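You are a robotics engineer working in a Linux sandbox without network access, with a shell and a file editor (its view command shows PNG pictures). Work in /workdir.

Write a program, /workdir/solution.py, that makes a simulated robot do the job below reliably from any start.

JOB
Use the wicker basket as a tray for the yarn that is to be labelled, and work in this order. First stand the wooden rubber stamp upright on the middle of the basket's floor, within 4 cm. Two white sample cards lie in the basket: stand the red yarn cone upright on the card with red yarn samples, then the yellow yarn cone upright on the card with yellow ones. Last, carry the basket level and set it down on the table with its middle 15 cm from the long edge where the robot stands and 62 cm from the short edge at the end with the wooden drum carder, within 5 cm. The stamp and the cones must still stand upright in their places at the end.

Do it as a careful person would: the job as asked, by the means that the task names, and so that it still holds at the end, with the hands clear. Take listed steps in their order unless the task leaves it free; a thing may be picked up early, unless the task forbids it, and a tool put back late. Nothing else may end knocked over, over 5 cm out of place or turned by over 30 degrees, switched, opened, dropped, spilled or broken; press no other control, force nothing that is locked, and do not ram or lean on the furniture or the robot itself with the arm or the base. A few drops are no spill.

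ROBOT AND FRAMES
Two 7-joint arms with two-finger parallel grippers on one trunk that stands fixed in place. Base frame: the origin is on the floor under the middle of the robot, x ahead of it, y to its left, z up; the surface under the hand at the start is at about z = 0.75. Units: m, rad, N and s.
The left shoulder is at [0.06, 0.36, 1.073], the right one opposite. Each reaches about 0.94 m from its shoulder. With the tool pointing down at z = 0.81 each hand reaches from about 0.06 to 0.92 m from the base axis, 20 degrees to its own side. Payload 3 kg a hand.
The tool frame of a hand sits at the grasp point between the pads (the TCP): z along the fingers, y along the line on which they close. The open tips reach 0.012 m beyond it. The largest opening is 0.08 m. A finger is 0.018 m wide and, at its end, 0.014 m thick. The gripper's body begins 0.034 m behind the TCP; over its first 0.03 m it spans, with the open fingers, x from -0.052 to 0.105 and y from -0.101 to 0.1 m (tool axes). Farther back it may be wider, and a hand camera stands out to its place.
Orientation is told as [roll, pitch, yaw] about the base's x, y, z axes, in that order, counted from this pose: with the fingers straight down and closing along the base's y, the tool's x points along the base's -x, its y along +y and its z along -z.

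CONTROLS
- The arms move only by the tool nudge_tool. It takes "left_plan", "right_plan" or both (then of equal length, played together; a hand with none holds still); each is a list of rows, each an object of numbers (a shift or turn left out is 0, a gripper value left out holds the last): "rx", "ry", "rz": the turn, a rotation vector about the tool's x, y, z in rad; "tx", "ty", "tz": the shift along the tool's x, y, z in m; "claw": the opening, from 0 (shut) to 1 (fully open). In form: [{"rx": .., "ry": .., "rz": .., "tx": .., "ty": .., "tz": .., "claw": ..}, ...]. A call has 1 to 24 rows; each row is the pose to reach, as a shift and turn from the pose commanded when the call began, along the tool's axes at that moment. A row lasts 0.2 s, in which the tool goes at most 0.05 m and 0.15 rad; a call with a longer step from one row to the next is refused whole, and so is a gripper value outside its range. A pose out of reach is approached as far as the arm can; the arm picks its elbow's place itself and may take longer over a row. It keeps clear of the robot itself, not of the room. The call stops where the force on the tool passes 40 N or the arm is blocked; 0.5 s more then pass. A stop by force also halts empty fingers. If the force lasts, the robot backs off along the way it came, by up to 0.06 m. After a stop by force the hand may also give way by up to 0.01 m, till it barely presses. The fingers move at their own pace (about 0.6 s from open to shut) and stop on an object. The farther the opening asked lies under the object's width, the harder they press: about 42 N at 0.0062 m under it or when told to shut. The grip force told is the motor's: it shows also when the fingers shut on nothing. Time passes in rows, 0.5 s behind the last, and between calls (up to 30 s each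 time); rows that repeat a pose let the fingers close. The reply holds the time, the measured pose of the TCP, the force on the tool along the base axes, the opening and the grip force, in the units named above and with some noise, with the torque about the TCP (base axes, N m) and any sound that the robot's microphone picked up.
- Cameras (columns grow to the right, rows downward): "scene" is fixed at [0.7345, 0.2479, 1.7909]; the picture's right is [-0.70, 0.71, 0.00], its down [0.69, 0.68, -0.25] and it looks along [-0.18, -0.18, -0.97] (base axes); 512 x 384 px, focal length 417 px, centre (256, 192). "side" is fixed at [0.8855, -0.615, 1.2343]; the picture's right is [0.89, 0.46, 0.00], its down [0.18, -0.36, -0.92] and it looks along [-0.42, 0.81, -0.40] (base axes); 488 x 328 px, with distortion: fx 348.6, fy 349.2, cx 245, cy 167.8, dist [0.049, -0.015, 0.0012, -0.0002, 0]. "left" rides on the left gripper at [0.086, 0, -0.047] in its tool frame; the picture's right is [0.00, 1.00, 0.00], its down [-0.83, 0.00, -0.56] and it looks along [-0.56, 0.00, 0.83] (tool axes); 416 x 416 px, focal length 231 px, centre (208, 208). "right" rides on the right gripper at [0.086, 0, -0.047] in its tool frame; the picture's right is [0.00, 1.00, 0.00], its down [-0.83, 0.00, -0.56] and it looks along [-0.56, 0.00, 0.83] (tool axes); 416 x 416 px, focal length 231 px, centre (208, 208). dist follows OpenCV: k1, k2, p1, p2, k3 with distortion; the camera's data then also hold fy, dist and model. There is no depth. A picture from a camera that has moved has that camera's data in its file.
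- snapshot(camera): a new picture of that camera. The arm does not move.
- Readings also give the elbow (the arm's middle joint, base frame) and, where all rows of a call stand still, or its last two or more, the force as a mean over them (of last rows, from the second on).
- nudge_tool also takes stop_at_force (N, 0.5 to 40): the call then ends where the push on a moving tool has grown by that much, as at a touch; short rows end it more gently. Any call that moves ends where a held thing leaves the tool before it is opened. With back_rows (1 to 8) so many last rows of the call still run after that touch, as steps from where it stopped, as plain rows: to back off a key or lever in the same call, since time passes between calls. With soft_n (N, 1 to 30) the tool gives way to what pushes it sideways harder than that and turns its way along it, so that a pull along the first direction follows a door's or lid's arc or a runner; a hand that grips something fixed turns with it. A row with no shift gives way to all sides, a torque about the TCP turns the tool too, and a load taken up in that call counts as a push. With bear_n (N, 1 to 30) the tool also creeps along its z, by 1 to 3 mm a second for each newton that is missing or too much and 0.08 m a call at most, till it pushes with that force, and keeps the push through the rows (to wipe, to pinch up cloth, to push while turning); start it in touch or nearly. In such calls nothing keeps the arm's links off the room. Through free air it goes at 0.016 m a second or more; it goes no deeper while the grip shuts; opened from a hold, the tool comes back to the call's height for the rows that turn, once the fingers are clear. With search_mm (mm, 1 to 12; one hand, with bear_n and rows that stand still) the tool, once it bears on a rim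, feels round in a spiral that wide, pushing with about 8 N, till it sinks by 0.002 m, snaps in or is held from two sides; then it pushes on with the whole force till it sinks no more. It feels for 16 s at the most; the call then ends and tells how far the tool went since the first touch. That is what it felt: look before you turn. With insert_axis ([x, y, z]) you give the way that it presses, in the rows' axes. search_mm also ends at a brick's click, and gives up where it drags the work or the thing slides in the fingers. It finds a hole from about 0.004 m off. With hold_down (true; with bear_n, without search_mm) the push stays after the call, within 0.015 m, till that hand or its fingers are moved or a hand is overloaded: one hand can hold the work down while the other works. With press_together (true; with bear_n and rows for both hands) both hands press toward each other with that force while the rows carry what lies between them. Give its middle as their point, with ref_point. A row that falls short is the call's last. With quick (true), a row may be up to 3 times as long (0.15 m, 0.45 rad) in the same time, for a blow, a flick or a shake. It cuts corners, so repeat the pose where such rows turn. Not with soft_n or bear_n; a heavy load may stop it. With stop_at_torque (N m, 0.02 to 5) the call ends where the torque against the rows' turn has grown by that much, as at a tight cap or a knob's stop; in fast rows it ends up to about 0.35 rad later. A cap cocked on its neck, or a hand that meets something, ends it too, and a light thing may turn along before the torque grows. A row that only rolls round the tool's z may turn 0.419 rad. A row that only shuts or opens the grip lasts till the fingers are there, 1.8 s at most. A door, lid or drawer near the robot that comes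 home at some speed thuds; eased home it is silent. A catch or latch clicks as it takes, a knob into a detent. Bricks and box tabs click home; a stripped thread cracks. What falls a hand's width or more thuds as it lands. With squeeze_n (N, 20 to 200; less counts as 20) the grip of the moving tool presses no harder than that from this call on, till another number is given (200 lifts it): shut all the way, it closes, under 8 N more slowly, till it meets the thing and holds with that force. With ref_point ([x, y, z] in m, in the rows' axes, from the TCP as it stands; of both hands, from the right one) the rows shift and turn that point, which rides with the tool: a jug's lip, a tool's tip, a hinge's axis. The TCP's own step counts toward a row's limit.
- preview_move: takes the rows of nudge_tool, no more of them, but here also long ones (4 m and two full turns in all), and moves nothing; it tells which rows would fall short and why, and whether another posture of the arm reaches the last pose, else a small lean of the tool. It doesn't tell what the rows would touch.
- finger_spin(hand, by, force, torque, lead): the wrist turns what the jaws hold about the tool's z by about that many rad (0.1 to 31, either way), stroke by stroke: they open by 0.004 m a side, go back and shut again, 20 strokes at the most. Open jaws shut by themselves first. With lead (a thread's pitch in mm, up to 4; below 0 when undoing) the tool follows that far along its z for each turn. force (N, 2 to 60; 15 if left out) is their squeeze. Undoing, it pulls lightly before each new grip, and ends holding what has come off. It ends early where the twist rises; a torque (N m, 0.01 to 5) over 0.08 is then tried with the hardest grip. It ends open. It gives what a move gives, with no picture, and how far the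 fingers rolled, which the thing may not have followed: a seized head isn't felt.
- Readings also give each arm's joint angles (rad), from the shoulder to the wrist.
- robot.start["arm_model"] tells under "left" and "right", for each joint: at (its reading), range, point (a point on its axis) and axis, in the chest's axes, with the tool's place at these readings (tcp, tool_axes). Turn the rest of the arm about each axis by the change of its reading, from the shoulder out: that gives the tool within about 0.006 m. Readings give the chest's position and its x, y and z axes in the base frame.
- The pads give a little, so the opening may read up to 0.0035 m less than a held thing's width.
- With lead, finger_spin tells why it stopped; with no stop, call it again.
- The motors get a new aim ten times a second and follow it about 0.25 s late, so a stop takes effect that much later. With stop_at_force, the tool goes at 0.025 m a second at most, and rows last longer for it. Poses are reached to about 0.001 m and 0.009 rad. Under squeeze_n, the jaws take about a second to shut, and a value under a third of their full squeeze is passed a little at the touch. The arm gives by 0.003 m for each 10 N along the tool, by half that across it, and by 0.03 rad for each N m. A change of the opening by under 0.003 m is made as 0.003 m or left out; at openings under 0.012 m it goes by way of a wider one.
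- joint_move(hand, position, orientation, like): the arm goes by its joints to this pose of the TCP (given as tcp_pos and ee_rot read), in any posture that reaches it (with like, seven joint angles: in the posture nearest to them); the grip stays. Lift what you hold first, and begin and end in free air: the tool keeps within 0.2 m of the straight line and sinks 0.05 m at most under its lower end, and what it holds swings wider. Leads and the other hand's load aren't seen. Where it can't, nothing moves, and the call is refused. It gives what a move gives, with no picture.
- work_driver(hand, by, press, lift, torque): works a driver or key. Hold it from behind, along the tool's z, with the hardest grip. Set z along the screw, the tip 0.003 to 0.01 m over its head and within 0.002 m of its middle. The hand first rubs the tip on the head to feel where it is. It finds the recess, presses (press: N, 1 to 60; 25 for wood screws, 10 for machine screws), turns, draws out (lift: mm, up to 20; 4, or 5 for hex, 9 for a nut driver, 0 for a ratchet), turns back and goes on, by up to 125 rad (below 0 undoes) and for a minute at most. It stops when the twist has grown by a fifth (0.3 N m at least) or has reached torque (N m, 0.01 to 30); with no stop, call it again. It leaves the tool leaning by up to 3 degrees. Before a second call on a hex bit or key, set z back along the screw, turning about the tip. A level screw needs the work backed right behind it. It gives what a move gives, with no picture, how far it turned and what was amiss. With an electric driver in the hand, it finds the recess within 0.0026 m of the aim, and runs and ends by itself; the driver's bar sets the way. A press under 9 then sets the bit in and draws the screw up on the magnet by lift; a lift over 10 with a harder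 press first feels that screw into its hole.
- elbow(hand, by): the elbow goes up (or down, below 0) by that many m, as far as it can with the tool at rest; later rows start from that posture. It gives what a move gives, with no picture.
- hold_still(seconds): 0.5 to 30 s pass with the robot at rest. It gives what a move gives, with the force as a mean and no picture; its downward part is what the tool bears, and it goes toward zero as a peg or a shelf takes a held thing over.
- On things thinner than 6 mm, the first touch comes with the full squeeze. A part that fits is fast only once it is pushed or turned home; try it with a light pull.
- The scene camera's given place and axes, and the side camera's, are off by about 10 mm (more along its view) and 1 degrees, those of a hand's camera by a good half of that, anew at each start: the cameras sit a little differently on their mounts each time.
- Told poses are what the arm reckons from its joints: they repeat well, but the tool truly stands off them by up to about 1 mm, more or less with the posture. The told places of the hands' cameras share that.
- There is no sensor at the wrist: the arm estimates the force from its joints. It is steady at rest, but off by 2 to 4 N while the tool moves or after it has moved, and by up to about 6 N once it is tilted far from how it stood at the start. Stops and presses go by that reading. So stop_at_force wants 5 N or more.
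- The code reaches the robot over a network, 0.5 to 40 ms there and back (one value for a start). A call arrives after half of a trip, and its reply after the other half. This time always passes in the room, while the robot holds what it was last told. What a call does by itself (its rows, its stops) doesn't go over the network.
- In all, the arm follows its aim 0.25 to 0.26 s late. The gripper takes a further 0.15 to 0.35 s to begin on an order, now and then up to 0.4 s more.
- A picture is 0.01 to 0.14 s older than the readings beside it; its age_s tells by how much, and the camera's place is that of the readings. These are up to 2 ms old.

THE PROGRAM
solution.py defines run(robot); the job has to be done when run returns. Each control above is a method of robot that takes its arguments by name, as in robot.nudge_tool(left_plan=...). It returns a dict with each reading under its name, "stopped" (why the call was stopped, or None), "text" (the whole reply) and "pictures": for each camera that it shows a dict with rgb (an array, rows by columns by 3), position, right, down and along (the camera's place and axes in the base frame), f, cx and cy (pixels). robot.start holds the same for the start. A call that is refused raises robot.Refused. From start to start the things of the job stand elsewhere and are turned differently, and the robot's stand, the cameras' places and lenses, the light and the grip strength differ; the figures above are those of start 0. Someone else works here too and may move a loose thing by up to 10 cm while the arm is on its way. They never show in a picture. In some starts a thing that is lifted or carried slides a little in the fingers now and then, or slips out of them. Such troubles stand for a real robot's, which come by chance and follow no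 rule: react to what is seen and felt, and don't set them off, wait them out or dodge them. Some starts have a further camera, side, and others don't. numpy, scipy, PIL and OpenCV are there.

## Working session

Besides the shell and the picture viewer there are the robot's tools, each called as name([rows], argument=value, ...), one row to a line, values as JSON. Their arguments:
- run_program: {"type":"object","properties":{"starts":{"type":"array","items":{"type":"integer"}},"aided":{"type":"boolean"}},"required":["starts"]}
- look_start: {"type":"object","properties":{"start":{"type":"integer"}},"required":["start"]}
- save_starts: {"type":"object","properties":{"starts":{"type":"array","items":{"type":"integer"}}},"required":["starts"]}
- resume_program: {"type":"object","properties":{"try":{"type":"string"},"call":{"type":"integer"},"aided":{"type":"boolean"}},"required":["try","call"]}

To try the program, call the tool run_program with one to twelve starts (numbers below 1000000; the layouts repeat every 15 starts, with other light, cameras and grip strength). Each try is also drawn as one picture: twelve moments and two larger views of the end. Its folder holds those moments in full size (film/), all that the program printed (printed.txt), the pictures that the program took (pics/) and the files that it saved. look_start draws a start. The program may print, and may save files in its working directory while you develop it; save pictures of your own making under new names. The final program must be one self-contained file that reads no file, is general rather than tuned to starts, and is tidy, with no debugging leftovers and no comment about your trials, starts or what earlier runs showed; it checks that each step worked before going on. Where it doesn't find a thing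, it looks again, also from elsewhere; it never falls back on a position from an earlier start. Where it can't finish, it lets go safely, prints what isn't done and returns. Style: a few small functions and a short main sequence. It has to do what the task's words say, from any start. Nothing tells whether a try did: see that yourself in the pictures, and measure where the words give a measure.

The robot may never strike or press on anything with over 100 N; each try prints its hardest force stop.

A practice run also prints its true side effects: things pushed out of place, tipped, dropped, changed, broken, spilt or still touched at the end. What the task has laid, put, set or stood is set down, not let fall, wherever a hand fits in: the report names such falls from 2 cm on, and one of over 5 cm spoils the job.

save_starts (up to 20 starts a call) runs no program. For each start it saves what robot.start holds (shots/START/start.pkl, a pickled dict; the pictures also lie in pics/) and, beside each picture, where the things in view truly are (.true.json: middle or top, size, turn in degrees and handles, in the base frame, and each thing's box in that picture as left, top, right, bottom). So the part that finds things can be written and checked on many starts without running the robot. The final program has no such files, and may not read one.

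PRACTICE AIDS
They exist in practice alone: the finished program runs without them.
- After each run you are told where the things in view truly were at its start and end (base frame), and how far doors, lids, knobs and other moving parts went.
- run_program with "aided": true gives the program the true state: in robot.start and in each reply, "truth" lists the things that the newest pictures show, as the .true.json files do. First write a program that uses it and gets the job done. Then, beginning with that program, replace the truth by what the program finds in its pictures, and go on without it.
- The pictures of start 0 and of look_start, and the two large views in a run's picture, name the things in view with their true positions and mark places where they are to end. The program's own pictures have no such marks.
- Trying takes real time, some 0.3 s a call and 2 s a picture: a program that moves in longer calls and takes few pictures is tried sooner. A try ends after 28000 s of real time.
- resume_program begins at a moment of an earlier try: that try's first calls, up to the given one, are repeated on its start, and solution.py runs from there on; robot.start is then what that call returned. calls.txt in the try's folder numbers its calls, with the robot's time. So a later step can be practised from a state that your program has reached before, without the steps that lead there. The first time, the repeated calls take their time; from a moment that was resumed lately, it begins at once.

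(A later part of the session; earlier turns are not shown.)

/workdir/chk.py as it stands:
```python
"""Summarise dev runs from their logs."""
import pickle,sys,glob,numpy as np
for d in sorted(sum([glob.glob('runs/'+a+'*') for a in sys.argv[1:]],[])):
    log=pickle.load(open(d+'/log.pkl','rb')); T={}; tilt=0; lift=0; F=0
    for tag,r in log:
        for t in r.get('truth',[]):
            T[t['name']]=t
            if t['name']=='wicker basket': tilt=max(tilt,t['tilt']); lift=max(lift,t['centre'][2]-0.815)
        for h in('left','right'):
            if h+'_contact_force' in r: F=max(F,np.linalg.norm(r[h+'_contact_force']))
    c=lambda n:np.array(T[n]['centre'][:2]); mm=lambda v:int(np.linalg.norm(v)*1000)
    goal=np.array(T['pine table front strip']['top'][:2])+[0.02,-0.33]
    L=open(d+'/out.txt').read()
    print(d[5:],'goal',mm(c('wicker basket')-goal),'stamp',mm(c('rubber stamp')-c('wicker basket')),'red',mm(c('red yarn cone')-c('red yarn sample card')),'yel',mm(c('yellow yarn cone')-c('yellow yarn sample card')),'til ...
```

run_program(starts=[324,325,326,327,328,329,330,331,332,333,334,335], aided=true)

```text
start 324: the program ran to its end; ended at 561 s after 457 calls; force stops 0; side effects: none; picture: runs/049_start324/film.png
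truly, at the start (base frame, m): rubber stamp middle [0.629, -0.253, 0.789], turned -34.0 degrees; wicker basket middle [0.69, 0.2, 0.815], turned -90.0 degrees; red yarn cone middle [0.776, -0.092, 0.825], turned 28.0 degrees; red yarn sample card middle [0.69, 0.105, 0.759], turned 180.0 degrees; yellow yarn cone middle [0.586, -0.09, 0.825], turned 83.0 degrees; yellow yarn sample card middle [0.69, 0.295, 0.759], turned 180.0 degrees; pine table front strip top [0.67, 0.05, 0.75], turned -90.0 degrees; wide shed stick middle [0.845, -0.335, 0.754], turned -90.0 degrees
truly, at the end (base frame, m): rubber stamp middle [0.693, -0.273, 0.797], turned -34.0 degrees; wicker basket middle [0.688, -0.273, 0.815], turned -90.0 degrees; red yarn cone middle [0.688, -0.362, 0.833], turned 27.0 degrees; red yarn sample card middle [0.688, -0.366, 0.759], turned 180.0 degrees; yellow yarn cone middle [0.69, -0.172, 0.833], turned 85.0 degrees; yellow yarn sample card middle [0.688, -0.174, 0.759], turned -180.0 degrees; pine table front strip top [0.67, 0.05, 0.75], turned -90.0 degrees
truly, parts that move: warp beam turns from 0 (shut) to -14 (open) degrees: -0 at the start, -0 to -0 on the way, -0 at the end; warp beam wing nut turns from 0 (shut) to 180 (open) degrees: 0 at the start, 0 to 0 on the way, 0 at the end; row counter count key slides from 0 (shut) to 2 (open) mm: -0 at the start, -0 to -0 on the way, -0 at the end; row counter reset key slides from 0 (shut) to 2 (open) mm: -0 at the start, -0 to -0 on the way, -0 at the end
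['Done: the loaded basket stands in its place.'] | slips 1 | missed 0 | moves 10 carries 1

start 325: the program ran to its end; ended at 293 s after 230 calls; force stops 0; side effects: none; picture: runs/049_start325/film.png
truly, at the start (base frame, m): rubber stamp middle [0.724, -0.265, 0.789], turned 103.0 degrees; wicker basket middle [0.771, 0.302, 0.815], turned 95.0 degrees; red yarn cone middle [0.767, -0.046, 0.825], turned -49.0 degrees; red yarn sample card middle [0.763, 0.397, 0.759], turned 5.0 degrees; yellow yarn cone middle [0.635, -0.15, 0.825], turned 20.0 degrees; yellow yarn sample card middle [0.779, 0.207, 0.759], turned 5.0 degrees; pine table front strip top [0.72, 0.1, 0.75], turned -90.0 degrees
truly, at the end (base frame, m): rubber stamp middle [0.73, -0.216, 0.797], turned 138.0 degrees; wicker basket middle [0.73, -0.219, 0.815], turned 90.0 degrees; red yarn cone middle [0.731, -0.127, 0.833], turned -4.0 degrees; red yarn sample card middle [0.73, -0.121, 0.759], turned 0.0 degrees; yellow yarn cone middle [0.735, -0.306, 0.833], turned 15.0 degrees; yellow yarn sample card middle [0.731, -0.31, 0.759], turned 0.0 degrees; pine table front strip top [0.72, 0.1, 0.75], turned -90.0 degrees
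truly, parts that move: warp beam turns from 0 (shut) to -14 (open) degrees: -0 at the start, -0 to -0 on the way, -0 at the end; row counter count key slides from 0 (shut) to 2 (open) mm: -0 at the start, -0 to -0 on the way, -0 at the end; warp beam wing nut turns from 0 (shut) to 180 (open) degrees: 0 at the start, 0 to 0 on the way, 0 at the end; row counter reset key slides from 0 (shut) to 2 (open) mm: -0 at the start, -0 to -0 on the way, -0 at the end
['Done: the loaded basket stands in its place.'] | slips 0 | missed 0 | moves 4 carries 1

start 326: the program ran to its end; ended at 288 s after 231 calls; force stops 0; side effects: none; picture: runs/049_start326/film.png
truly, at the start (base frame, m): rubber stamp middle [0.61, -0.332, 0.789], turned 87.0 degrees; wicker basket middle [0.679, 0.304, 0.815], turned 91.0 degrees; red yarn cone middle [0.735, -0.102, 0.825], turned -73.0 degrees; red yarn sample card middle [0.678, 0.399, 0.759], turned 1.0 degrees; yellow yarn cone middle [0.581, -0.19, 0.825], turned -155.0 degrees; yellow yarn sample card middle [0.68, 0.209, 0.759], turned 1.0 degrees; pine table front strip top [0.67, 0.05, 0.75], turned -90.0 degrees; wide shed stick middle [0.845, -0.335, 0.754], turned -90.0 degrees
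truly, at the end (base frame, m): rubber stamp middle [0.695, -0.287, 0.797], turned 95.0 degrees; wicker basket middle [0.692, -0.287, 0.815], turned 90.0 degrees; red yarn cone middle [0.694, -0.195, 0.833], turned -25.0 degrees; red yarn sample card middle [0.693, -0.193, 0.759], turned 0.0 degrees; yellow yarn cone middle [0.697, -0.382, 0.833], turned -149.0 degrees; yellow yarn sample card middle [0.692, -0.382, 0.759], turned 0.0 degrees; pine table front strip top [0.67, 0.05, 0.75], turned -90.0 degrees
truly, parts that move: warp beam wing nut turns from 0 (shut) to 180 (open) degrees: 0 at the start, 0 to 0 on the way, 0 at the end; row counter count key slides from 0 (shut) to 2 (open) mm: -0 at the start, -0 to -0 on the way, -0 at the end; warp beam turns from 0 (shut) to -14 (open) degrees: -0 at the start, -0 to -0 on the way, -0 at the end; row counter reset key slides from 0 (shut) to 2 (open) mm: -0 at the start, -0 to -0 on the way, -0 at the end
['Done: the loaded basket stands in its place.'] | slips 0 | missed 0 | moves 4 carries 1

start 327: the program ran to its end; ended at 291 s after 231 calls; force stops 0; side effects: none; picture: runs/049_start327/film.png
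truly, at the start (base frame, m): rubber stamp middle [0.727, -0.18, 0.789], turned -4.0 degrees; wicker basket middle [0.656, 0.383, 0.815], turned 96.0 degrees; red yarn cone middle [0.759, 0.062, 0.825], turned -74.0 degrees; red yarn sample card middle [0.645, 0.477, 0.759], turned 6.0 degrees; yellow yarn cone middle [0.645, -0.012, 0.825], turned 31.0 degrees; yellow yarn sample card middle [0.667, 0.289, 0.759], turned 6.0 degrees; pine table front strip top [0.67, 0.1, 0.75], turned -90.0 degrees
truly, at the end (base frame, m): rubber stamp middle [0.693, -0.226, 0.797], turned -8.0 degrees; wicker basket middle [0.688, -0.231, 0.815], turned 91.0 degrees; red yarn cone middle [0.691, -0.133, 0.833], turned -97.0 degrees; red yarn sample card middle [0.686, -0.136, 0.759], turned 1.0 degrees; yellow yarn cone middle [0.692, -0.323, 0.833], turned 30.0 degrees; yellow yarn sample card middle [0.69, -0.327, 0.759], turned 2.0 degrees; pine table front strip top [0.67, 0.1, 0.75], turned -90.0 degrees
truly, parts that move: row counter reset key slides from 0 (shut) to 2 (open) mm: -0 at the start, -0 to -0 on the way, -0 at the end; row counter count key slides from 0 (shut) to 2 (open) mm: -0 at the start, -0 to -0 on the way, -0 at the end; warp beam wing nut turns from 0 (shut) to 180 (open) degrees: 0 at the start, 0 to 0 on the way, 0 at the end; warp beam turns from 0 (shut) to -14 (open) degrees: -0 at the start, -0 to -0 on the way, -0 at the end
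['Done: the loaded basket stands in its place.'] | slips 0 | missed 0 | moves 4 carries 1

start 328: the program ran to its end; ended at 286 s after 231 calls; force stops 0; side effects: none; picture: runs/049_start328/film.png
truly, at the start (base frame, m): rubber stamp middle [0.601, -0.248, 0.789], turned 46.0 degrees; wicker basket middle [0.62, 0.251, 0.815], turned 98.0 degrees; red yarn cone middle [0.667, -0.076, 0.825], turned -68.0 degrees; red yarn sample card middle [0.607, 0.345, 0.759], turned 8.0 degrees; yellow yarn cone middle [0.552, -0.059, 0.825], turned -50.0 degrees; yellow yarn sample card middle [0.633, 0.157, 0.759], turned 8.0 degrees; pine table front strip top [0.62, 0.05, 0.75], turned -90.0 degrees; wide shed stick middle [0.795, -0.335, 0.754], turned -90.0 degrees; sanding block middle [0.89, -0.27, 0.765], turned -86.0 degrees
truly, at the end (base frame, m): rubber stamp middle [0.644, -0.278, 0.797], turned 37.0 degrees; wicker basket middle [0.643, -0.277, 0.815], turned 90.0 degrees; red yarn cone middle [0.646, -0.188, 0.833], turned -76.0 degrees; red yarn sample card middle [0.643, -0.183, 0.759], turned 0.0 degrees; yellow yarn cone middle [0.645, -0.375, 0.833], turned -57.0 degrees; yellow yarn sample card middle [0.644, -0.369, 0.759], turned 0.0 degrees; pine table front strip top [0.62, 0.05, 0.75], turned -90.0 degrees
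truly, parts that move: warp beam wing nut turns from 0 (shut) to 180 (open) degrees: 0 at the start, 0 to 0 on the way, 0 at the end; warp beam turns from 0 (shut) to -14 (open) degrees: -0 at the start, -0 to -0 on the way, -0 at the end; row counter count key slides from 0 (shut) to 2 (open) mm: -0 at the start, -0 to -0 on the way, -0 at the end; row counter reset key slides from 0 (shut) to 2 (open) mm: -0 at the start, -0 to -0 on the way, -0 at the end
['Done: the loaded basket stands in its place.'] | slips 0 | missed 0 | moves 4 carries 1

start 329: the program ran to its end; ended at 288 s after 231 calls; force stops 0; side effects: none; picture: runs/049_start329/film.png
truly, at the start (base frame, m): rubber stamp middle [0.689, -0.245, 0.789], turned -142.0 degrees; wicker basket middle [0.686, 0.289, 0.815], turned -94.0 degrees; red yarn cone middle [0.733, 0.0, 0.825], turned -22.0 degrees; red yarn sample card middle [0.68, 0.194, 0.759], turned 176.0 degrees; yellow yarn cone middle [0.623, -0.15, 0.825], turned -74.0 degrees; yellow yarn sample card middle [0.692, 0.384, 0.759], turned 176.0 degrees; pine table front strip top [0.67, 0.1, 0.75], turned -90.0 degrees
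truly, at the end (base frame, m): rubber stamp middle [0.693, -0.238, 0.797], turned -170.0 degrees; wicker basket middle [0.691, -0.239, 0.815], turned -90.0 degrees; red yarn cone middle [0.69, -0.33, 0.833], turned -38.0 degrees; red yarn sample card middle [0.691, -0.332, 0.759], turned 180.0 degrees; yellow yarn cone middle [0.694, -0.145, 0.833], turned -71.0 degrees; yellow yarn sample card middle [0.692, -0.142, 0.759], turned 180.0 degrees; pine table front strip top [0.67, 0.1, 0.75], turned -90.0 degrees
truly, parts that move: warp beam turns from 0 (shut) to -14 (open) degrees: -0 at the start, -0 to -0 on the way, -0 at the end; warp beam wing nut turns from 0 (shut) to 180 (open) degrees: 0 at the start, 0 to 0 on the way, 0 at the end; row counter count key slides from 0 (shut) to 2 (open) mm: -0 at the start, -0 to -0 on the way, -0 at the end; row counter reset key slides from 0 (shut) to 2 (open) mm: -0 at the start, -0 to -0 on the way, -0 at the end
['Done: the loaded basket stands in its place.'] | slips 0 | missed 0 | moves 4 carries 1

start 330: the program ran to its end; ended at 285 s after 231 calls; force stops 0; side effects: none; picture: runs/049_start330/film.png
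truly, at the start (base frame, m): rubber stamp middle [0.732, -0.18, 0.789], turned 39.0 degrees; wicker basket middle [0.69, 0.3, 0.815], turned -90.0 degrees; red yarn cone middle [0.762, -0.071, 0.825], turned -86.0 degrees; red yarn sample card middle [0.69, 0.205, 0.759], turned 180.0 degrees; yellow yarn cone middle [0.606, -0.095, 0.825], turned 97.0 degrees; yellow yarn sample card middle [0.69, 0.395, 0.759], turned 180.0 degrees; pine table front strip top [0.67, 0.15, 0.75], turned -90.0 degrees
truly, at the end (base frame, m): rubber stamp middle [0.692, -0.18, 0.797], turned -12.0 degrees; wicker basket middle [0.69, -0.183, 0.815], turned -91.0 degrees; red yarn cone middle [0.691, -0.276, 0.833], turned -86.0 degrees; red yarn sample card middle [0.688, -0.278, 0.759], turned 179.0 degrees; yellow yarn cone middle [0.693, -0.09, 0.833], turned 96.0 degrees; yellow yarn sample card middle [0.691, -0.088, 0.759], turned 179.0 degrees; pine table front strip top [0.67, 0.15, 0.75], turned -90.0 degrees
truly, parts that move: warp beam turns from 0 (shut) to -14 (open) degrees: -0 at the start, -0 to -0 on the way, -0 at the end; warp beam wing nut turns from 0 (shut) to 180 (open) degrees: 0 at the start, 0 to 0 on the way, 0 at the end; row counter count key slides from 0 (shut) to 2 (open) mm: -0 at the start, -0 to -0 on the way, -0 at the end; row counter reset key slides from 0 (shut) to 2 (open) mm: -0 at the start, -0 to -0 on the way, -0 at the end
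['Done: the loaded basket stands in its place.'] | slips 0 | missed 0 | moves 4 carries 1

start 331: the program ran to its end; ended at 289 s after 232 calls; force stops 0; side effects: none; picture: runs/049_start331/film.png
truly, at the start (base frame, m): rubber stamp middle [0.642, -0.22, 0.789], turned -152.0 degrees; wicker basket middle [0.64, 0.3, 0.815], turned -90.0 degrees; red yarn cone middle [0.726, -0.009, 0.825], turned -116.0 degrees; red yarn sample card middle [0.64, 0.205, 0.759], turned 180.0 degrees; yellow yarn cone middle [0.549, -0.102, 0.825], turned 70.0 degrees; yellow yarn sample card middle [0.64, 0.395, 0.759], turned 180.0 degrees; pine table front strip top [0.62, 0.15, 0.75], turned -90.0 degrees
truly, at the end (base frame, m): rubber stamp middle [0.629, -0.186, 0.797], turned -143.0 degrees; wicker basket middle [0.63, -0.184, 0.815], turned -90.0 degrees; red yarn cone middle [0.627, -0.279, 0.833], turned -118.0 degrees; red yarn sample card middle [0.629, -0.28, 0.759], turned 179.0 degrees; yellow yarn cone middle [0.632, -0.091, 0.833], turned 70.0 degrees; yellow yarn sample card middle [0.631, -0.089, 0.759], turned 179.0 degrees; pine table front strip top [0.62, 0.15, 0.75], turned -90.0 degrees
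truly, parts that move: warp beam turns from 0 (shut) to -14 (open) degrees: -0 at the start, -0 to -0 on the way, -0 at the end; warp beam wing nut turns from 0 (shut) to 180 (open) degrees: 0 at the start, 0 to 0 on the way, 0 at the end; row counter reset key slides from 0 (shut) to 2 (open) mm: -0 at the start, -0 to -0 on the way, -0 at the end; row counter count key slides from 0 (shut) to 2 (open) mm: -0 at the start, -0 to -0 on the way, -0 at the end
['Done: the loaded basket stands in its place.'] | slips 0 | missed 0 | moves 4 carries 1

start 332: the program ran to its end; ended at 377 s after 305 calls; force stops 0; side effects: none; picture: runs/049_start332/film.png
truly, at the start (base frame, m): rubber stamp middle [0.699, -0.354, 0.789], turned -105.0 degrees; wicker basket middle [0.718, 0.304, 0.815], turned -85.0 degrees; red yarn cone middle [0.739, -0.111, 0.825], turned 49.0 degrees; red yarn sample card middle [0.726, 0.209, 0.759], turned -175.0 degrees; yellow yarn cone middle [0.589, -0.231, 0.825], turned -63.0 degrees; yellow yarn sample card middle [0.71, 0.398, 0.759], turned -175.0 degrees; pine table front strip top [0.67, 0.05, 0.75], turned -90.0 degrees
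truly, at the end (base frame, m): rubber stamp middle [0.678, -0.284, 0.797], turned -107.0 degrees; wicker basket middle [0.681, -0.283, 0.815], turned -90.0 degrees; red yarn cone middle [0.685, -0.379, 0.833], turned 27.0 degrees; red yarn sample card middle [0.681, -0.38, 0.759], turned 179.0 degrees; yellow yarn cone middle [0.685, -0.189, 0.833], turned -57.0 degrees; yellow yarn sample card middle [0.68, -0.186, 0.759], turned 179.0 degrees; pine table front strip top [0.67, 0.05, 0.75], turned -90.0 degrees
truly, parts that move: warp beam wing nut turns from 0 (shut) to 180 (open) degrees: 0 at the start, 0 to 0 on the way, 0 at the end; row counter reset key slides from 0 (shut) to 2 (open) mm: -0 at the start, -0 to -0 on the way, -0 at the end; row counter count key slides from 0 (shut) to 2 (open) mm: -0 at the start, -0 to -0 on the way, -0 at the end; warp beam turns from 0 (shut) to -14 (open) degrees: -0 at the start, -0 to -0 on the way, -0 at the end
['Done: the loaded basket stands in its place.'] | slips 2 | missed 0 | moves 6 carries 1

start 333: the program ran to its end; ended at 332 s after 269 calls; force stops 0; side effects: none; picture: runs/049_start333/film.png
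truly, at the start (base frame, m): rubber stamp middle [0.656, -0.179, 0.789], turned 153.0 degrees; wicker basket middle [0.61, 0.367, 0.815], turned 100.0 degrees; red yarn cone middle [0.673, 0.016, 0.825], turned -11.0 degrees; red yarn sample card middle [0.594, 0.461, 0.759], turned 10.0 degrees; yellow yarn cone middle [0.551, -0.076, 0.825], turned 71.0 degrees; yellow yarn sample card middle [0.626, 0.273, 0.759], turned 10.0 degrees; pine table front strip top [0.62, 0.15, 0.75], turned -90.0 degrees; wide shed stick middle [0.795, -0.235, 0.754], turned -90.0 degrees; sanding block middle [0.89, -0.17, 0.765], turned -86.0 degrees
truly, at the end (base frame, m): rubber stamp middle [0.637, -0.174, 0.797], turned 171.0 degrees; wicker basket middle [0.634, -0.179, 0.815], turned 90.0 degrees; red yarn cone middle [0.637, -0.08, 0.833], turned -20.0 degrees; red yarn sample card middle [0.633, -0.083, 0.759], turned 0.0 degrees; yellow yarn cone middle [0.641, -0.27, 0.833], turned 63.0 degrees; yellow yarn sample card middle [0.635, -0.272, 0.759], turned 1.0 degrees; pine table front strip top [0.62, 0.15, 0.75], turned -90.0 degrees
truly, parts that move: warp beam turns from 0 (shut) to -14 (open) degrees: -0 at the start, -0 to -0 on the way, -0 at the end; warp beam wing nut turns from 0 (shut) to 180 (open) degrees: 0 at the start, 0 to 0 on the way, 0 at the end; row counter reset key slides from 0 (shut) to 2 (open) mm: -0 at the start, -0 to -0 on the way, -0 at the end; row counter count key slides from 0 (shut) to 2 (open) mm: -0 at the start, -0 to -0 on the way, -0 at the end
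['Done: the loaded basket stands in its place.'] | slips 1 | missed 0 | moves 5 carries 1

start 334: the program ran to its end; ended at 302 s after 230 calls; force stops 0; side effects: none; picture: runs/049_start334/film.png
truly, at the start (base frame, m): rubber stamp middle [0.769, -0.217, 0.789], turned -97.0 degrees; wicker basket middle [0.696, 0.285, 0.815], turned 87.0 degrees; red yarn cone middle [0.809, -0.061, 0.825], turned 110.0 degrees; red yarn sample card middle [0.702, 0.38, 0.759], turned -3.0 degrees; yellow yarn cone middle [0.677, -0.089, 0.825], turned 20.0 degrees; yellow yarn sample card middle [0.69, 0.19, 0.759], turned -3.0 degrees; pine table front strip top [0.72, 0.1, 0.75], turned -90.0 degrees; wide shed stick middle [0.895, -0.285, 0.754], turned -90.0 degrees
truly, at the end (base frame, m): rubber stamp middle [0.728, -0.224, 0.797], turned -131.0 degrees; wicker basket middle [0.731, -0.225, 0.815], turned 90.0 degrees; red yarn cone middle [0.732, -0.127, 0.833], turned -175.0 degrees; red yarn sample card middle [0.731, -0.129, 0.759], turned 0.0 degrees; yellow yarn cone middle [0.731, -0.319, 0.833], turned 26.0 degrees; yellow yarn sample card middle [0.732, -0.319, 0.759], turned 0.0 degrees; pine table front strip top [0.72, 0.1, 0.75], turned -90.0 degrees
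truly, parts that move: warp beam turns from 0 (shut) to -14 (open) degrees: -0 at the start, -0 to -0 on the way, -0 at the end; row counter count key slides from 0 (shut) to 2 (open) mm: -0 at the start, -0 to -0 on the way, -0 at the end; warp beam wing nut turns from 0 (shut) to 180 (open) degrees: 0 at the start, 0 to 0 on the way, 0 at the end; row counter reset key slides from 0 (shut) to 2 (open) mm: -0 at the start, -0 to -0 on the way, -0 at the end
['Done: the loaded basket stands in its place.'] | slips 0 | missed 0 | moves 4 carries 1

start 335: the program ran to its end; ended at 249 s after 192 calls; force stops 0; side effects: none; picture: runs/049_start335/film.png
truly, at the start (base frame, m): rubber stamp middle [0.71, -0.282, 0.789], turned 106.0 degrees; wicker basket middle [0.693, 0.109, 0.815], turned 100.0 degrees; red yarn cone middle [0.742, -0.167, 0.825], turned -83.0 degrees; red yarn sample card middle [0.676, 0.203, 0.759], turned 10.0 degrees; yellow yarn cone middle [0.618, -0.194, 0.825], turned 84.0 degrees; yellow yarn sample card middle [0.71, 0.015, 0.759], turned 10.0 degrees; pine table front strip top [0.67, 0.05, 0.75], turned -90.0 degrees
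truly, at the end (base frame, m): rubber stamp middle [0.692, -0.287, 0.797], turned 54.0 degrees; wicker basket middle [0.694, -0.283, 0.815], turned 89.0 degrees; red yarn cone middle [0.691, -0.199, 0.833], turned -93.0 degrees; red yarn sample card middle [0.695, -0.191, 0.759], turned -1.0 degrees; yellow yarn cone middle [0.693, -0.384, 0.833], turned 74.0 degrees; yellow yarn sample card middle [0.693, -0.38, 0.759], turned 0.0 degrees; pine table front strip top [0.67, 0.05, 0.75], turned -90.0 degrees
truly, parts that move: warp beam turns from 0 (shut) to -14 (open) degrees: -0 at the start, -0 to -0 on the way, -0 at the end; warp beam wing nut turns from 0 (shut) to 180 (open) degrees: 0 at the start, 0 to 0 on the way, 0 at the end; row counter count key slides from 0 (shut) to 2 (open) mm: -0 at the start, -0 to -0 on the way, -0 at the end; row counter reset key slides from 0 (shut) to 2 (open) mm: -0 at the start, -0 to -0 on the way, -0 at the end
['Done: the loaded basket stands in its place.'] | slips 0 | missed 0 | moves 3 carries 1
```

```bash
cd /workdir && python3 chk.py 049_; grep '^>>\|^The\|^Look' runs/049_start324/out.txt | grep -v 'carry_way\|mount' | cut -c1-420
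```

```text
049_start324 goal 7 stamp 5 red 4 yel 2 tilts [0, 0, 0] btilt 2 lift 0.041 F 22 slips 1 nopick 0    #457 560.8 rows 10  [('l', [0.4507, 0.5799, 1.1
049_start325 goal 14 stamp 3 red 6 yel 5 tilts [0, 0, 0] btilt 1 lift 0.042 F 18 slips 0 nopick 0    #230 293.0 rows 11  [('l', [0.4497, 0.5798, 1.1
049_start326 goal 7 stamp 3 red 2 yel 5 tilts [0, 0, 0] btilt 0 lift 0.042 F 22 slips 0 nopick 0    #231 287.7 rows 10  [('l', [0.4504, 0.5803, 1.1
049_start327 goal 2 stamp 7 red 5 yel 4 tilts [0, 0, 0] btilt 0 lift 0.041 F 22 slips 0 nopick 0    #231 291.2 rows 11  [('l', [0.4504, 0.58, 1.150
049_start328 goal 4 stamp 1 red 5 yel 6 tilts [0, 0, 0] btilt 0 lift 0.041 F 25 slips 0 nopick 0    #231 286.2 rows 9  [('l', [0.4502, 0.5796, 1.15
049_start329 goal 9 stamp 2 red 2 yel 3 tilts [0, 0, 0] btilt 0 lift 0.041 F 21 slips 0 nopick 0    #231 287.7 rows 11  [('l', [0.4506, 0.5806, 1.1
049_start330 goal 2 stamp 3 red 3 yel 2 tilts [0, 0, 0] btilt 0 lift 0.041 F 21 slips 0 nopick 0    #231 285.4 rows 11  [('l', [0.4502, 0.58, 1.149
049_start331 goal 10 stamp 2 red 2 yel 2 tilts [0, 0, 0] btilt 0 lift 0.041 F 27 slips 0 nopick 0    #232 289.3 rows 11  [('l', [0.45, 0.5799, 1.150
049_start332 goal 9 stamp 3 red 4 yel 5 tilts [0, 0, 0] btilt 0 lift 0.042 F 20 slips 2 nopick 0    #305 377.0 rows 10  [('l', [0.4501, 0.58, 1.150
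049_start333 goal 6 stamp 5 red 5 yel 6 tilts [0, 0, 0] btilt 0 lift 0.043 F 25 slips 1 nopick 0    #269 331.7 rows 11  [('l', [0.4499, 0.58, 1.149
049_start334 goal 10 stamp 3 red 2 yel 1 tilts [0, 0, 0] btilt 0 lift 0.041 F 20 slips 0 nopick 0    #230 301.5 rows 11  [('l', [0.4505, 0.5803, 1.1
049_start335 goal 4 stamp 4 red 8 yel 4 tilts [0, 0, 0] btilt 0 lift 0.041 F 17 slips 0 nopick 0    #192 248.5 rows 10  [('l', [0.4504, 0.5802, 1.1
>> look_for_corner [] [ 0.537 -0.895] ('corner', (0.31), (0.48)) cpu 0.0
>> survey [] (array([ 0.689,  0.204, -0.005]), {'stamp': array([ 0.63 , -0.259,  0.75 ,  0.   ,  0.   ]), 'red cone': array([ 0.778, -0.091,  0.75 ,  0.   ,  0.   ]), 'yellow cone': array([ 0.586, -0.09 ,  0.75 ,  0.   ,  0.   ])}) ('basket', (0.88)) ('cone', (0.63)) ('cone', (0.46)) ('knob', (0.64)) ('hue', (0.34), (0.65)) cpu 3.4
>> look_for_cards [] {'yellow cone': array([0.002, 0.095]), 'red cone': array([ 0.001, -0.094])} ('cover', (0.93)) ('cover', (0.86)) ('cards', array([0.61, 0.4 ], dtype=float32)) cpu 0.2
>> plan_move [] ('right', array([ 0.63 , -0.259,  0.794,  1.043,  0.   ,  0.   ]), array([ 0.602, -0.2  ,  0.794,  1.043,  0.   ,  0.   ]))  cpu 1.6
>> pick_up ['right', 'stamp'] [ 0.63  -0.253  0.75   0.     0.   ] ('knob', (0.79)) cpu 2.2
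>> move_thing ['stamp'] False  cpu 3.9
>> survey [] (array([ 0.689,  0.204, -0.009]), {'stamp': array([ 0.603, -0.204,  0.75 ,  0.   ,  0.   ]), 'red cone': array([ 0.777, -0.092,  0.75 ,  0.   ,  0.   ]), 'yellow cone': array([ 0.587, -0.09 ,  0.75 ,  0.   ,  0.   ])}) ('basket', (0.88)) ('cone', (0.6)) ('cone', (0.46)) ('knob', (0.64)) ('hue', (0.33), (0.69)) cpu 4.0
>> look_for_cards [] {'yellow cone': array([0.001, 0.095]), 'red cone': array([ 0.002, -0.094])} ('cover', (0.92)) ('cover', (0.87)) ('cards', array([0.62, 0.39], dtype=float32)) cpu 0.2
>> plan_move [] ('left', array([ 0.603, -0.204,  0.794, -0.707,  0.   ,  0.   ]), array([ 0.689,  0.204,  0.802, -0.707,  0.   ,  0.   ]))  cpu 0.1
>> pick_up ['left', 'stamp'] [ 0.6   -0.196  0.75   0.     0.   ] ('knob', (0.67)) cpu 1.8
>> move_thing ['stamp'] True  cpu 2.3
>> survey [] (array([0.689, 0.204, 0.002]), {'stamp': array([0.691, 0.201, 0.758, 0.   , 0.   ]), 'red cone': array([ 0.778, -0.092,  0.75 ,  0.   ,  0.   ]), 'yellow cone': array([ 0.587, -0.09 ,  0.75 ,  0.   ,  0.   ])}) ('basket', (0.88)) ('cone', (0.61)) ('cone', (0.44)) ('knob', (0.6)) ('hue', (0.34), (0.65)) cpu 2.7
>> look_for_cards [] {'yellow cone': array([0.002, 0.095]), 'red cone': array([ 0.001, -0.094])} ('cover', (0.93)) ('cover', (0.88)) ('cards', array([0.61, 0.38], dtype=float32)) cpu 0.2
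>> plan_move [] ('right', array([ 0.778, -0.092,  0.872,  0.526,  0.175,  0.   ]), array([0.69 , 0.11 , 0.88 , 0.526, 0.175, 0.   ]))  cpu 0.8
>> pick_up ['right', 'red cone'] [ 0.776 -0.091  0.75   0.     0.   ] ('cone', (0.55)) cpu 1.9
>> move_thing ['red cone'] True  cpu 3.0
>> survey [] (array([ 0.689,  0.203, -0.008]), {'stamp': array([0.695, 0.203, 0.758, 0.   , 0.   ]), 'red cone': array([0.69 , 0.108, 0.758, 0.   , 0.   ]), 'yellow cone': array([ 0.586, -0.09 ,  0.75 ,  0.   ,  0.   ])}) ('basket', (0.8)) ('cone', (0.65)) ('cone', (0.64)) ('knob', (0.59)) ('hue', (0.33), (0.58)) cpu 2.9
>> look_for_cards [] {'yellow cone': array([0.002, 0.097]), 'red cone': array([ 0.001, -0.092])} ('cover', (0.36)) ('cover', (0.87)) ('cards', array([0.6, 0.4], dtype=float32)) cpu 0.2
>> plan_move [] ('left', array([ 0.586, -0.09 ,  0.872, -1.055,  0.   ,  0.   ]), array([ 0.692,  0.3  ,  0.88 , -1.055,  0.   ,  0.   ]))  cpu 1.5
>> pick_up ['left', 'yellow cone'] [ 0.586 -0.086  0.75   0.     0.   ] ('cone', (0.57)) cpu 1.6
The yellow cone slipped out of the fingers.
>> move_thing ['yellow cone'] False  cpu 3.5
>> survey [] (array([ 0.689,  0.204, -0.007]), {'stamp': array([0.694, 0.201, 0.758, 0.   , 0.   ]), 'red cone': array([0.69 , 0.108, 0.758, 0.   , 0.   ]), 'yellow cone': array([ 0.59 , -0.091,  0.75 ,  0.   ,  0.   ])}) ('basket', (0.88)) ('cone', (0.6)) ('cone', (0.57)) ('knob', (0.63)) ('hue', (0.33), (0.58)) cpu 4.0
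>> look_for_cards [] {'yellow cone': array([0.002, 0.095]), 'red cone': array([ 0.001, -0.093])} ('cover', (0.35)) ('cover', (0.86)) ('cards', array([0.61, 0.41], dtype=float32)) cpu 0.2
>> plan_move [] ('left', array([ 0.59 , -0.091,  0.872, -0.88 ,  0.   ,  0.   ]), array([ 0.692,  0.299,  0.88 , -0.88 ,  0.   ,  0.   ]))  cpu 1.3
>> pick_up ['left', 'yellow cone'] [ 0.589 -0.087  0.75   0.     0.   ] ('cone', (0.57)) cpu 1.7
>> move_thing ['yellow cone'] True  cpu 3.3
>> survey [] (array([ 0.689,  0.202, -0.009]), {'stamp': array([0.694, 0.201, 0.758, 0.   , 0.   ]), 'red cone': array([0.689, 0.107, 0.758, 0.   , 0.   ]), 'yellow cone': array([0.69 , 0.299, 0.758, 0.   , 0.   ])}) ('basket', (0.86)) ('cone', (0.61)) ('cone', (0.56)) ('knob', (0.64)) ('hue', (0.26), (0.59)) cpu 2.3
>> look_for_cards [] {'yellow cone': array([-0.025,  0.095]), 'red cone': array([ 0.001, -0.091])} ('cover', (0.38)) ('cover', (0.39)) ('cards', array([0.63, 0.43], dtype=float32)) cpu 0.2
>> plan_move [] ('left', array([ 0.69 ,  0.299,  0.88 , -1.057,  0.   ,  0.   ]), array([ 0.665,  0.297,  0.88 , -1.057,  0.   ,  0.   ]))  cpu 1.1
>> pick_up ['left', 'yellow cone'] [0.692 0.3   0.758 0.    0.   ] ('cone', (0.55)) cpu 1.2
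>> move_thing ['yellow cone'] True  cpu 2.5
>> survey [] (array([ 0.688,  0.203, -0.013]), {'stamp': array([0.693, 0.203, 0.758, 0.   , 0.   ]), 'red cone': array([0.689, 0.109, 0.758, 0.   , 0.   ]), 'yellow cone': array([0.663, 0.295, 0.758, 0.   , 0.   ])}) ('basket', (0.88)) ('cone', (0.59)) ('cone', (0.53)) ('knob', (0.51)) ('hue', (0.26), (0.59)) cpu 2.7
>> look_for_cards [] {'yellow cone': array([0.046, 0.093]), 'red cone': array([ 0.003, -0.087])} ('cover', (0.36)) ('cover', (0.36)) ('cards', array([0.58, 0.42], dtype=float32)) cpu 0.2
>> plan_move [] ('left', array([ 0.663,  0.295,  0.88 , -0.885,  0.   ,  0.   ]), array([ 0.735,  0.295,  0.88 , -0.711,  0.   ,  0.   ]))  cpu 1.2
>> pick_up ['left', 'yellow cone'] [0.665 0.296 0.758 0.    0.   ] ('cone', (0.56)) cpu 2.2
>> move_thing ['yellow cone'] True  cpu 3.5
>> survey [] (array([ 0.689,  0.203, -0.006]), {'stamp': array([0.696, 0.203, 0.758, 0.   , 0.   ]), 'red cone': array([0.689, 0.11 , 0.758, 0.   , 0.   ]), 'yellow cone': array([0.734, 0.298, 0.758, 0.   , 0.   ])}) ('basket', (0.87)) ('cone', (0.57)) ('cone', (0.53)) ('knob', (0.56)) ('hue', (0.26), (0.59)) cpu 3.1
>> look_for_cards [] {'yellow cone': array([-0.013,  0.097]), 'red cone': array([ 0.001, -0.092])} ('cover', (0.35)) ('cover', (0.64)) ('cards', array([0.55, 0.38], dtype=float32)) cpu 0.2
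>> plan_move [] ('left', array([ 0.734,  0.298,  0.88 , -0.704,  0.   ,  0.   ]), array([ 0.677,  0.3  ,  0.88 , -0.878,  0.   ,  0.   ]))  cpu 1.3
>> pick_up ['left', 'yellow cone'] [0.736 0.298 0.758 0.    0.   ] ('cone', (0.51)) cpu 1.5
>> move_thing ['yellow cone'] True  cpu 2.9
>> survey [] (array([ 0.689,  0.204, -0.001]), {'stamp': array([0.693, 0.201, 0.758, 0.   , 0.   ]), 'red cone': array([0.689, 0.109, 0.758, 0.   , 0.   ]), 'yellow cone': array([0.676, 0.299, 0.758, 0.   , 0.   ])}) ('basket', (0.84)) ('cone', (0.65)) ('cone', (0.54)) ('knob', (0.55)) ('hue', (0.26), (0.6)) cpu 3.0
>> look_for_cards [] {'yellow cone': array([-0.005,  0.093]), 'red cone': array([ 0.001, -0.092])} ('cover', (0.37)) ('cover', (0.31)) ('cards', array([0.62, 0.34], dtype=float32)) cpu 0.2
>> take_basket [] [0.69  0.202 0.004] ('basket', (0.77)) cpu 3.2
>> carry_basket [] None  cpu 3.4
>> survey [] (array([ 0.69 , -0.273, -0.002]), {'stamp': array([ 0.692, -0.275,  0.758,  0.   ,  0.   ]), 'red cone': array([ 0.689, -0.362,  0.758,  0.   ,  0.   ]), 'yellow cone': array([ 0.679, -0.174,  0.758,  0.   ,  0.   ])}) ('basket', (0.83)) ('cone', (0.55)) ('cone', (0.49)) ('knob', (0.5)) ('hue', (0.34), (0.58)) cpu 3.3
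>> look_for_cards [] {'yellow cone': array([-0.   ,  0.075]), 'red cone': array([-0.001, -0.083])} ('cover', (0.35)) ('cover', (0.37)) ('cards', array([0.52, 0.36], dtype=float32)) cpu 0.2
>> plan_move [] ('right', array([ 0.679, -0.174,  0.88 ,  1.045,  0.   ,  0.   ]), array([ 0.69 , -0.198,  0.88 ,  1.045,  0.   ,  0.   ]))  cpu 1.3
>> pick_up ['right', 'yellow cone'] [ 0.676 -0.176  0.758  0.     0.   ] ('cone', (0.5)) cpu 2.1
>> move_thing ['yellow cone'] True  cpu 3.4
>> survey [] (array([ 0.689, -0.273,  0.007]), {'stamp': array([ 0.692, -0.275,  0.758,  0.   ,  0.   ]), 'red cone': array([ 0.69 , -0.361,  0.758,  0.   ,  0.   ]), 'yellow cone': array([ 0.693, -0.195,  0.758,  0.   ,  0.   ])}) ('basket', (0.81)) ('cone', (0.51)) ('cone', (0.48)) ('knob', (0.69)) ('hue', (0.33), (0.58)) cpu 2.8
>> look_for_cards [] {'yellow cone': array([0.001, 0.1  ]), 'red cone': array([-0.001, -0.089])} ('cover', (0.33)) ('cover', (0.33)) ('cards', array([0.77, 0.32], dtype=float32)) cpu 0.2
>> plan_move [] ('right', array([ 0.693, -0.195,  0.88 ,  1.054,  0.   ,  0.   ]), array([ 0.688, -0.173,  0.88 ,  1.054,  0.   ,  0.   ]))  cpu 1.3
>> pick_up ['right', 'yellow cone'] [ 0.689 -0.197  0.758  0.     0.   ] ('cone', (0.55)) cpu 1.4
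>> move_thing ['yellow cone'] True  cpu 2.8
>> survey [] (array([ 0.688, -0.272,  0.002]), {'stamp': array([ 0.692, -0.275,  0.758,  0.   ,  0.   ]), 'red cone': array([ 0.688, -0.359,  0.758,  0.   ,  0.   ]), 'yellow cone': array([ 0.692, -0.17 ,  0.758,  0.   ,  0.   ])}) ('basket', (0.91)) ('cone', (0.47)) ('cone', (0.5)) ('knob', (0.58)) ('hue', (0.34), (0.58)) cpu 3.7
>> look_for_cards [] {'yellow cone': array([0.001, 0.096]), 'red cone': array([ 0.002, -0.093])} ('cover', (0.31)) ('cover', (0.41)) ('cards', array([0.81, 0.44], dtype=float32)) cpu 0.2
```

```bash
cd /workdir && timeout 500 python3 t_cards.py 049_
```

```text
049_start324 hue 0.40 0.61 ok [7 9 c0.87] [7 9 c0.86] [7 8 c0.88] [7 9 c0.33] [7 9 c0.34] [25 9 c0.34] [50 9 c0.30] [16 9 c0.35] [19 9 c0.28] [27 18 c0.37] [38 11 c0.31] [7 9 c0.34]
049_start325 hue 0.34 0.56 ok [6 3 c0.82] [5 3 c0.82] [7 4 c0.84] [ c0.14] [4 9 c0.23] [8 4 c0.25]
049_start326 hue 0.32 0.73 ok [7 8 c0.91] [6 7 c0.91] [7 7 c0.91] [7 10 c0.22] [28 44 c0.33] [8 7 c0.29]
049_start327 hue 0.39 0.73 ok [7 6 c0.91] [7 6 c0.89] [6 6 c0.92] [7 6 c0.32] [5 6 c0.24] [9 23 c0.22]
049_start328 hue 0.31 0.74 ok [4 8 c0.88] [4 8 c0.86] [4 9 c0.86] [4 8 c0.21] [4 7 c0.31] [6 5 c0.28]
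049_start329 hue 0.43 0.72 ok [10 8 c0.89] [10 8 c0.87] [10 8 c0.88] [11 8 c0.30] [10 8 c0.24] [3 3 c0.30]
049_start330 hue 0.37 0.63 ok [3 6 c0.81] [4 4 c0.80] [4 5 c0.79] [4 6 c0.33] [6 6 c0.28] [4 5 c0.30]
049_start331 hue 0.42 0.67 ok [5 6 c0.84] [5 6 c0.84] [5 6 c0.83] [5 7 c0.35] [6 7 c0.30] [13 10 c0.29]
049_start332 hue 0.49 0.66 ok [4 2 c0.90] [4 4 c0.91] [4 4 c0.92] [4 3 c0.95] [4 6 c0.39] [3 5 c0.39] [5 5 c0.33] [8 6 c0.34]
049_start333 hue 0.37 0.85 ok [8 9 c0.95] [8 9 c0.95] [8 10 c0.95] [8 8 c0.27] [7 8 c0.25] [7 6 c0.31] [5 4 c0.34]
049_start334 hue 0.35 0.70 ok [16 10 c0.88] [16 10 c0.86] [17 10 c0.87] [16 10 c0.23] [18 13 c0.28] [1 3 c0.28]
049_start335 hue 0.36 0.70 ok [4 6 c0.90] [4 6 c0.91] [ c0.11] [5 8 c0.23] [12 6 c0.25]
```

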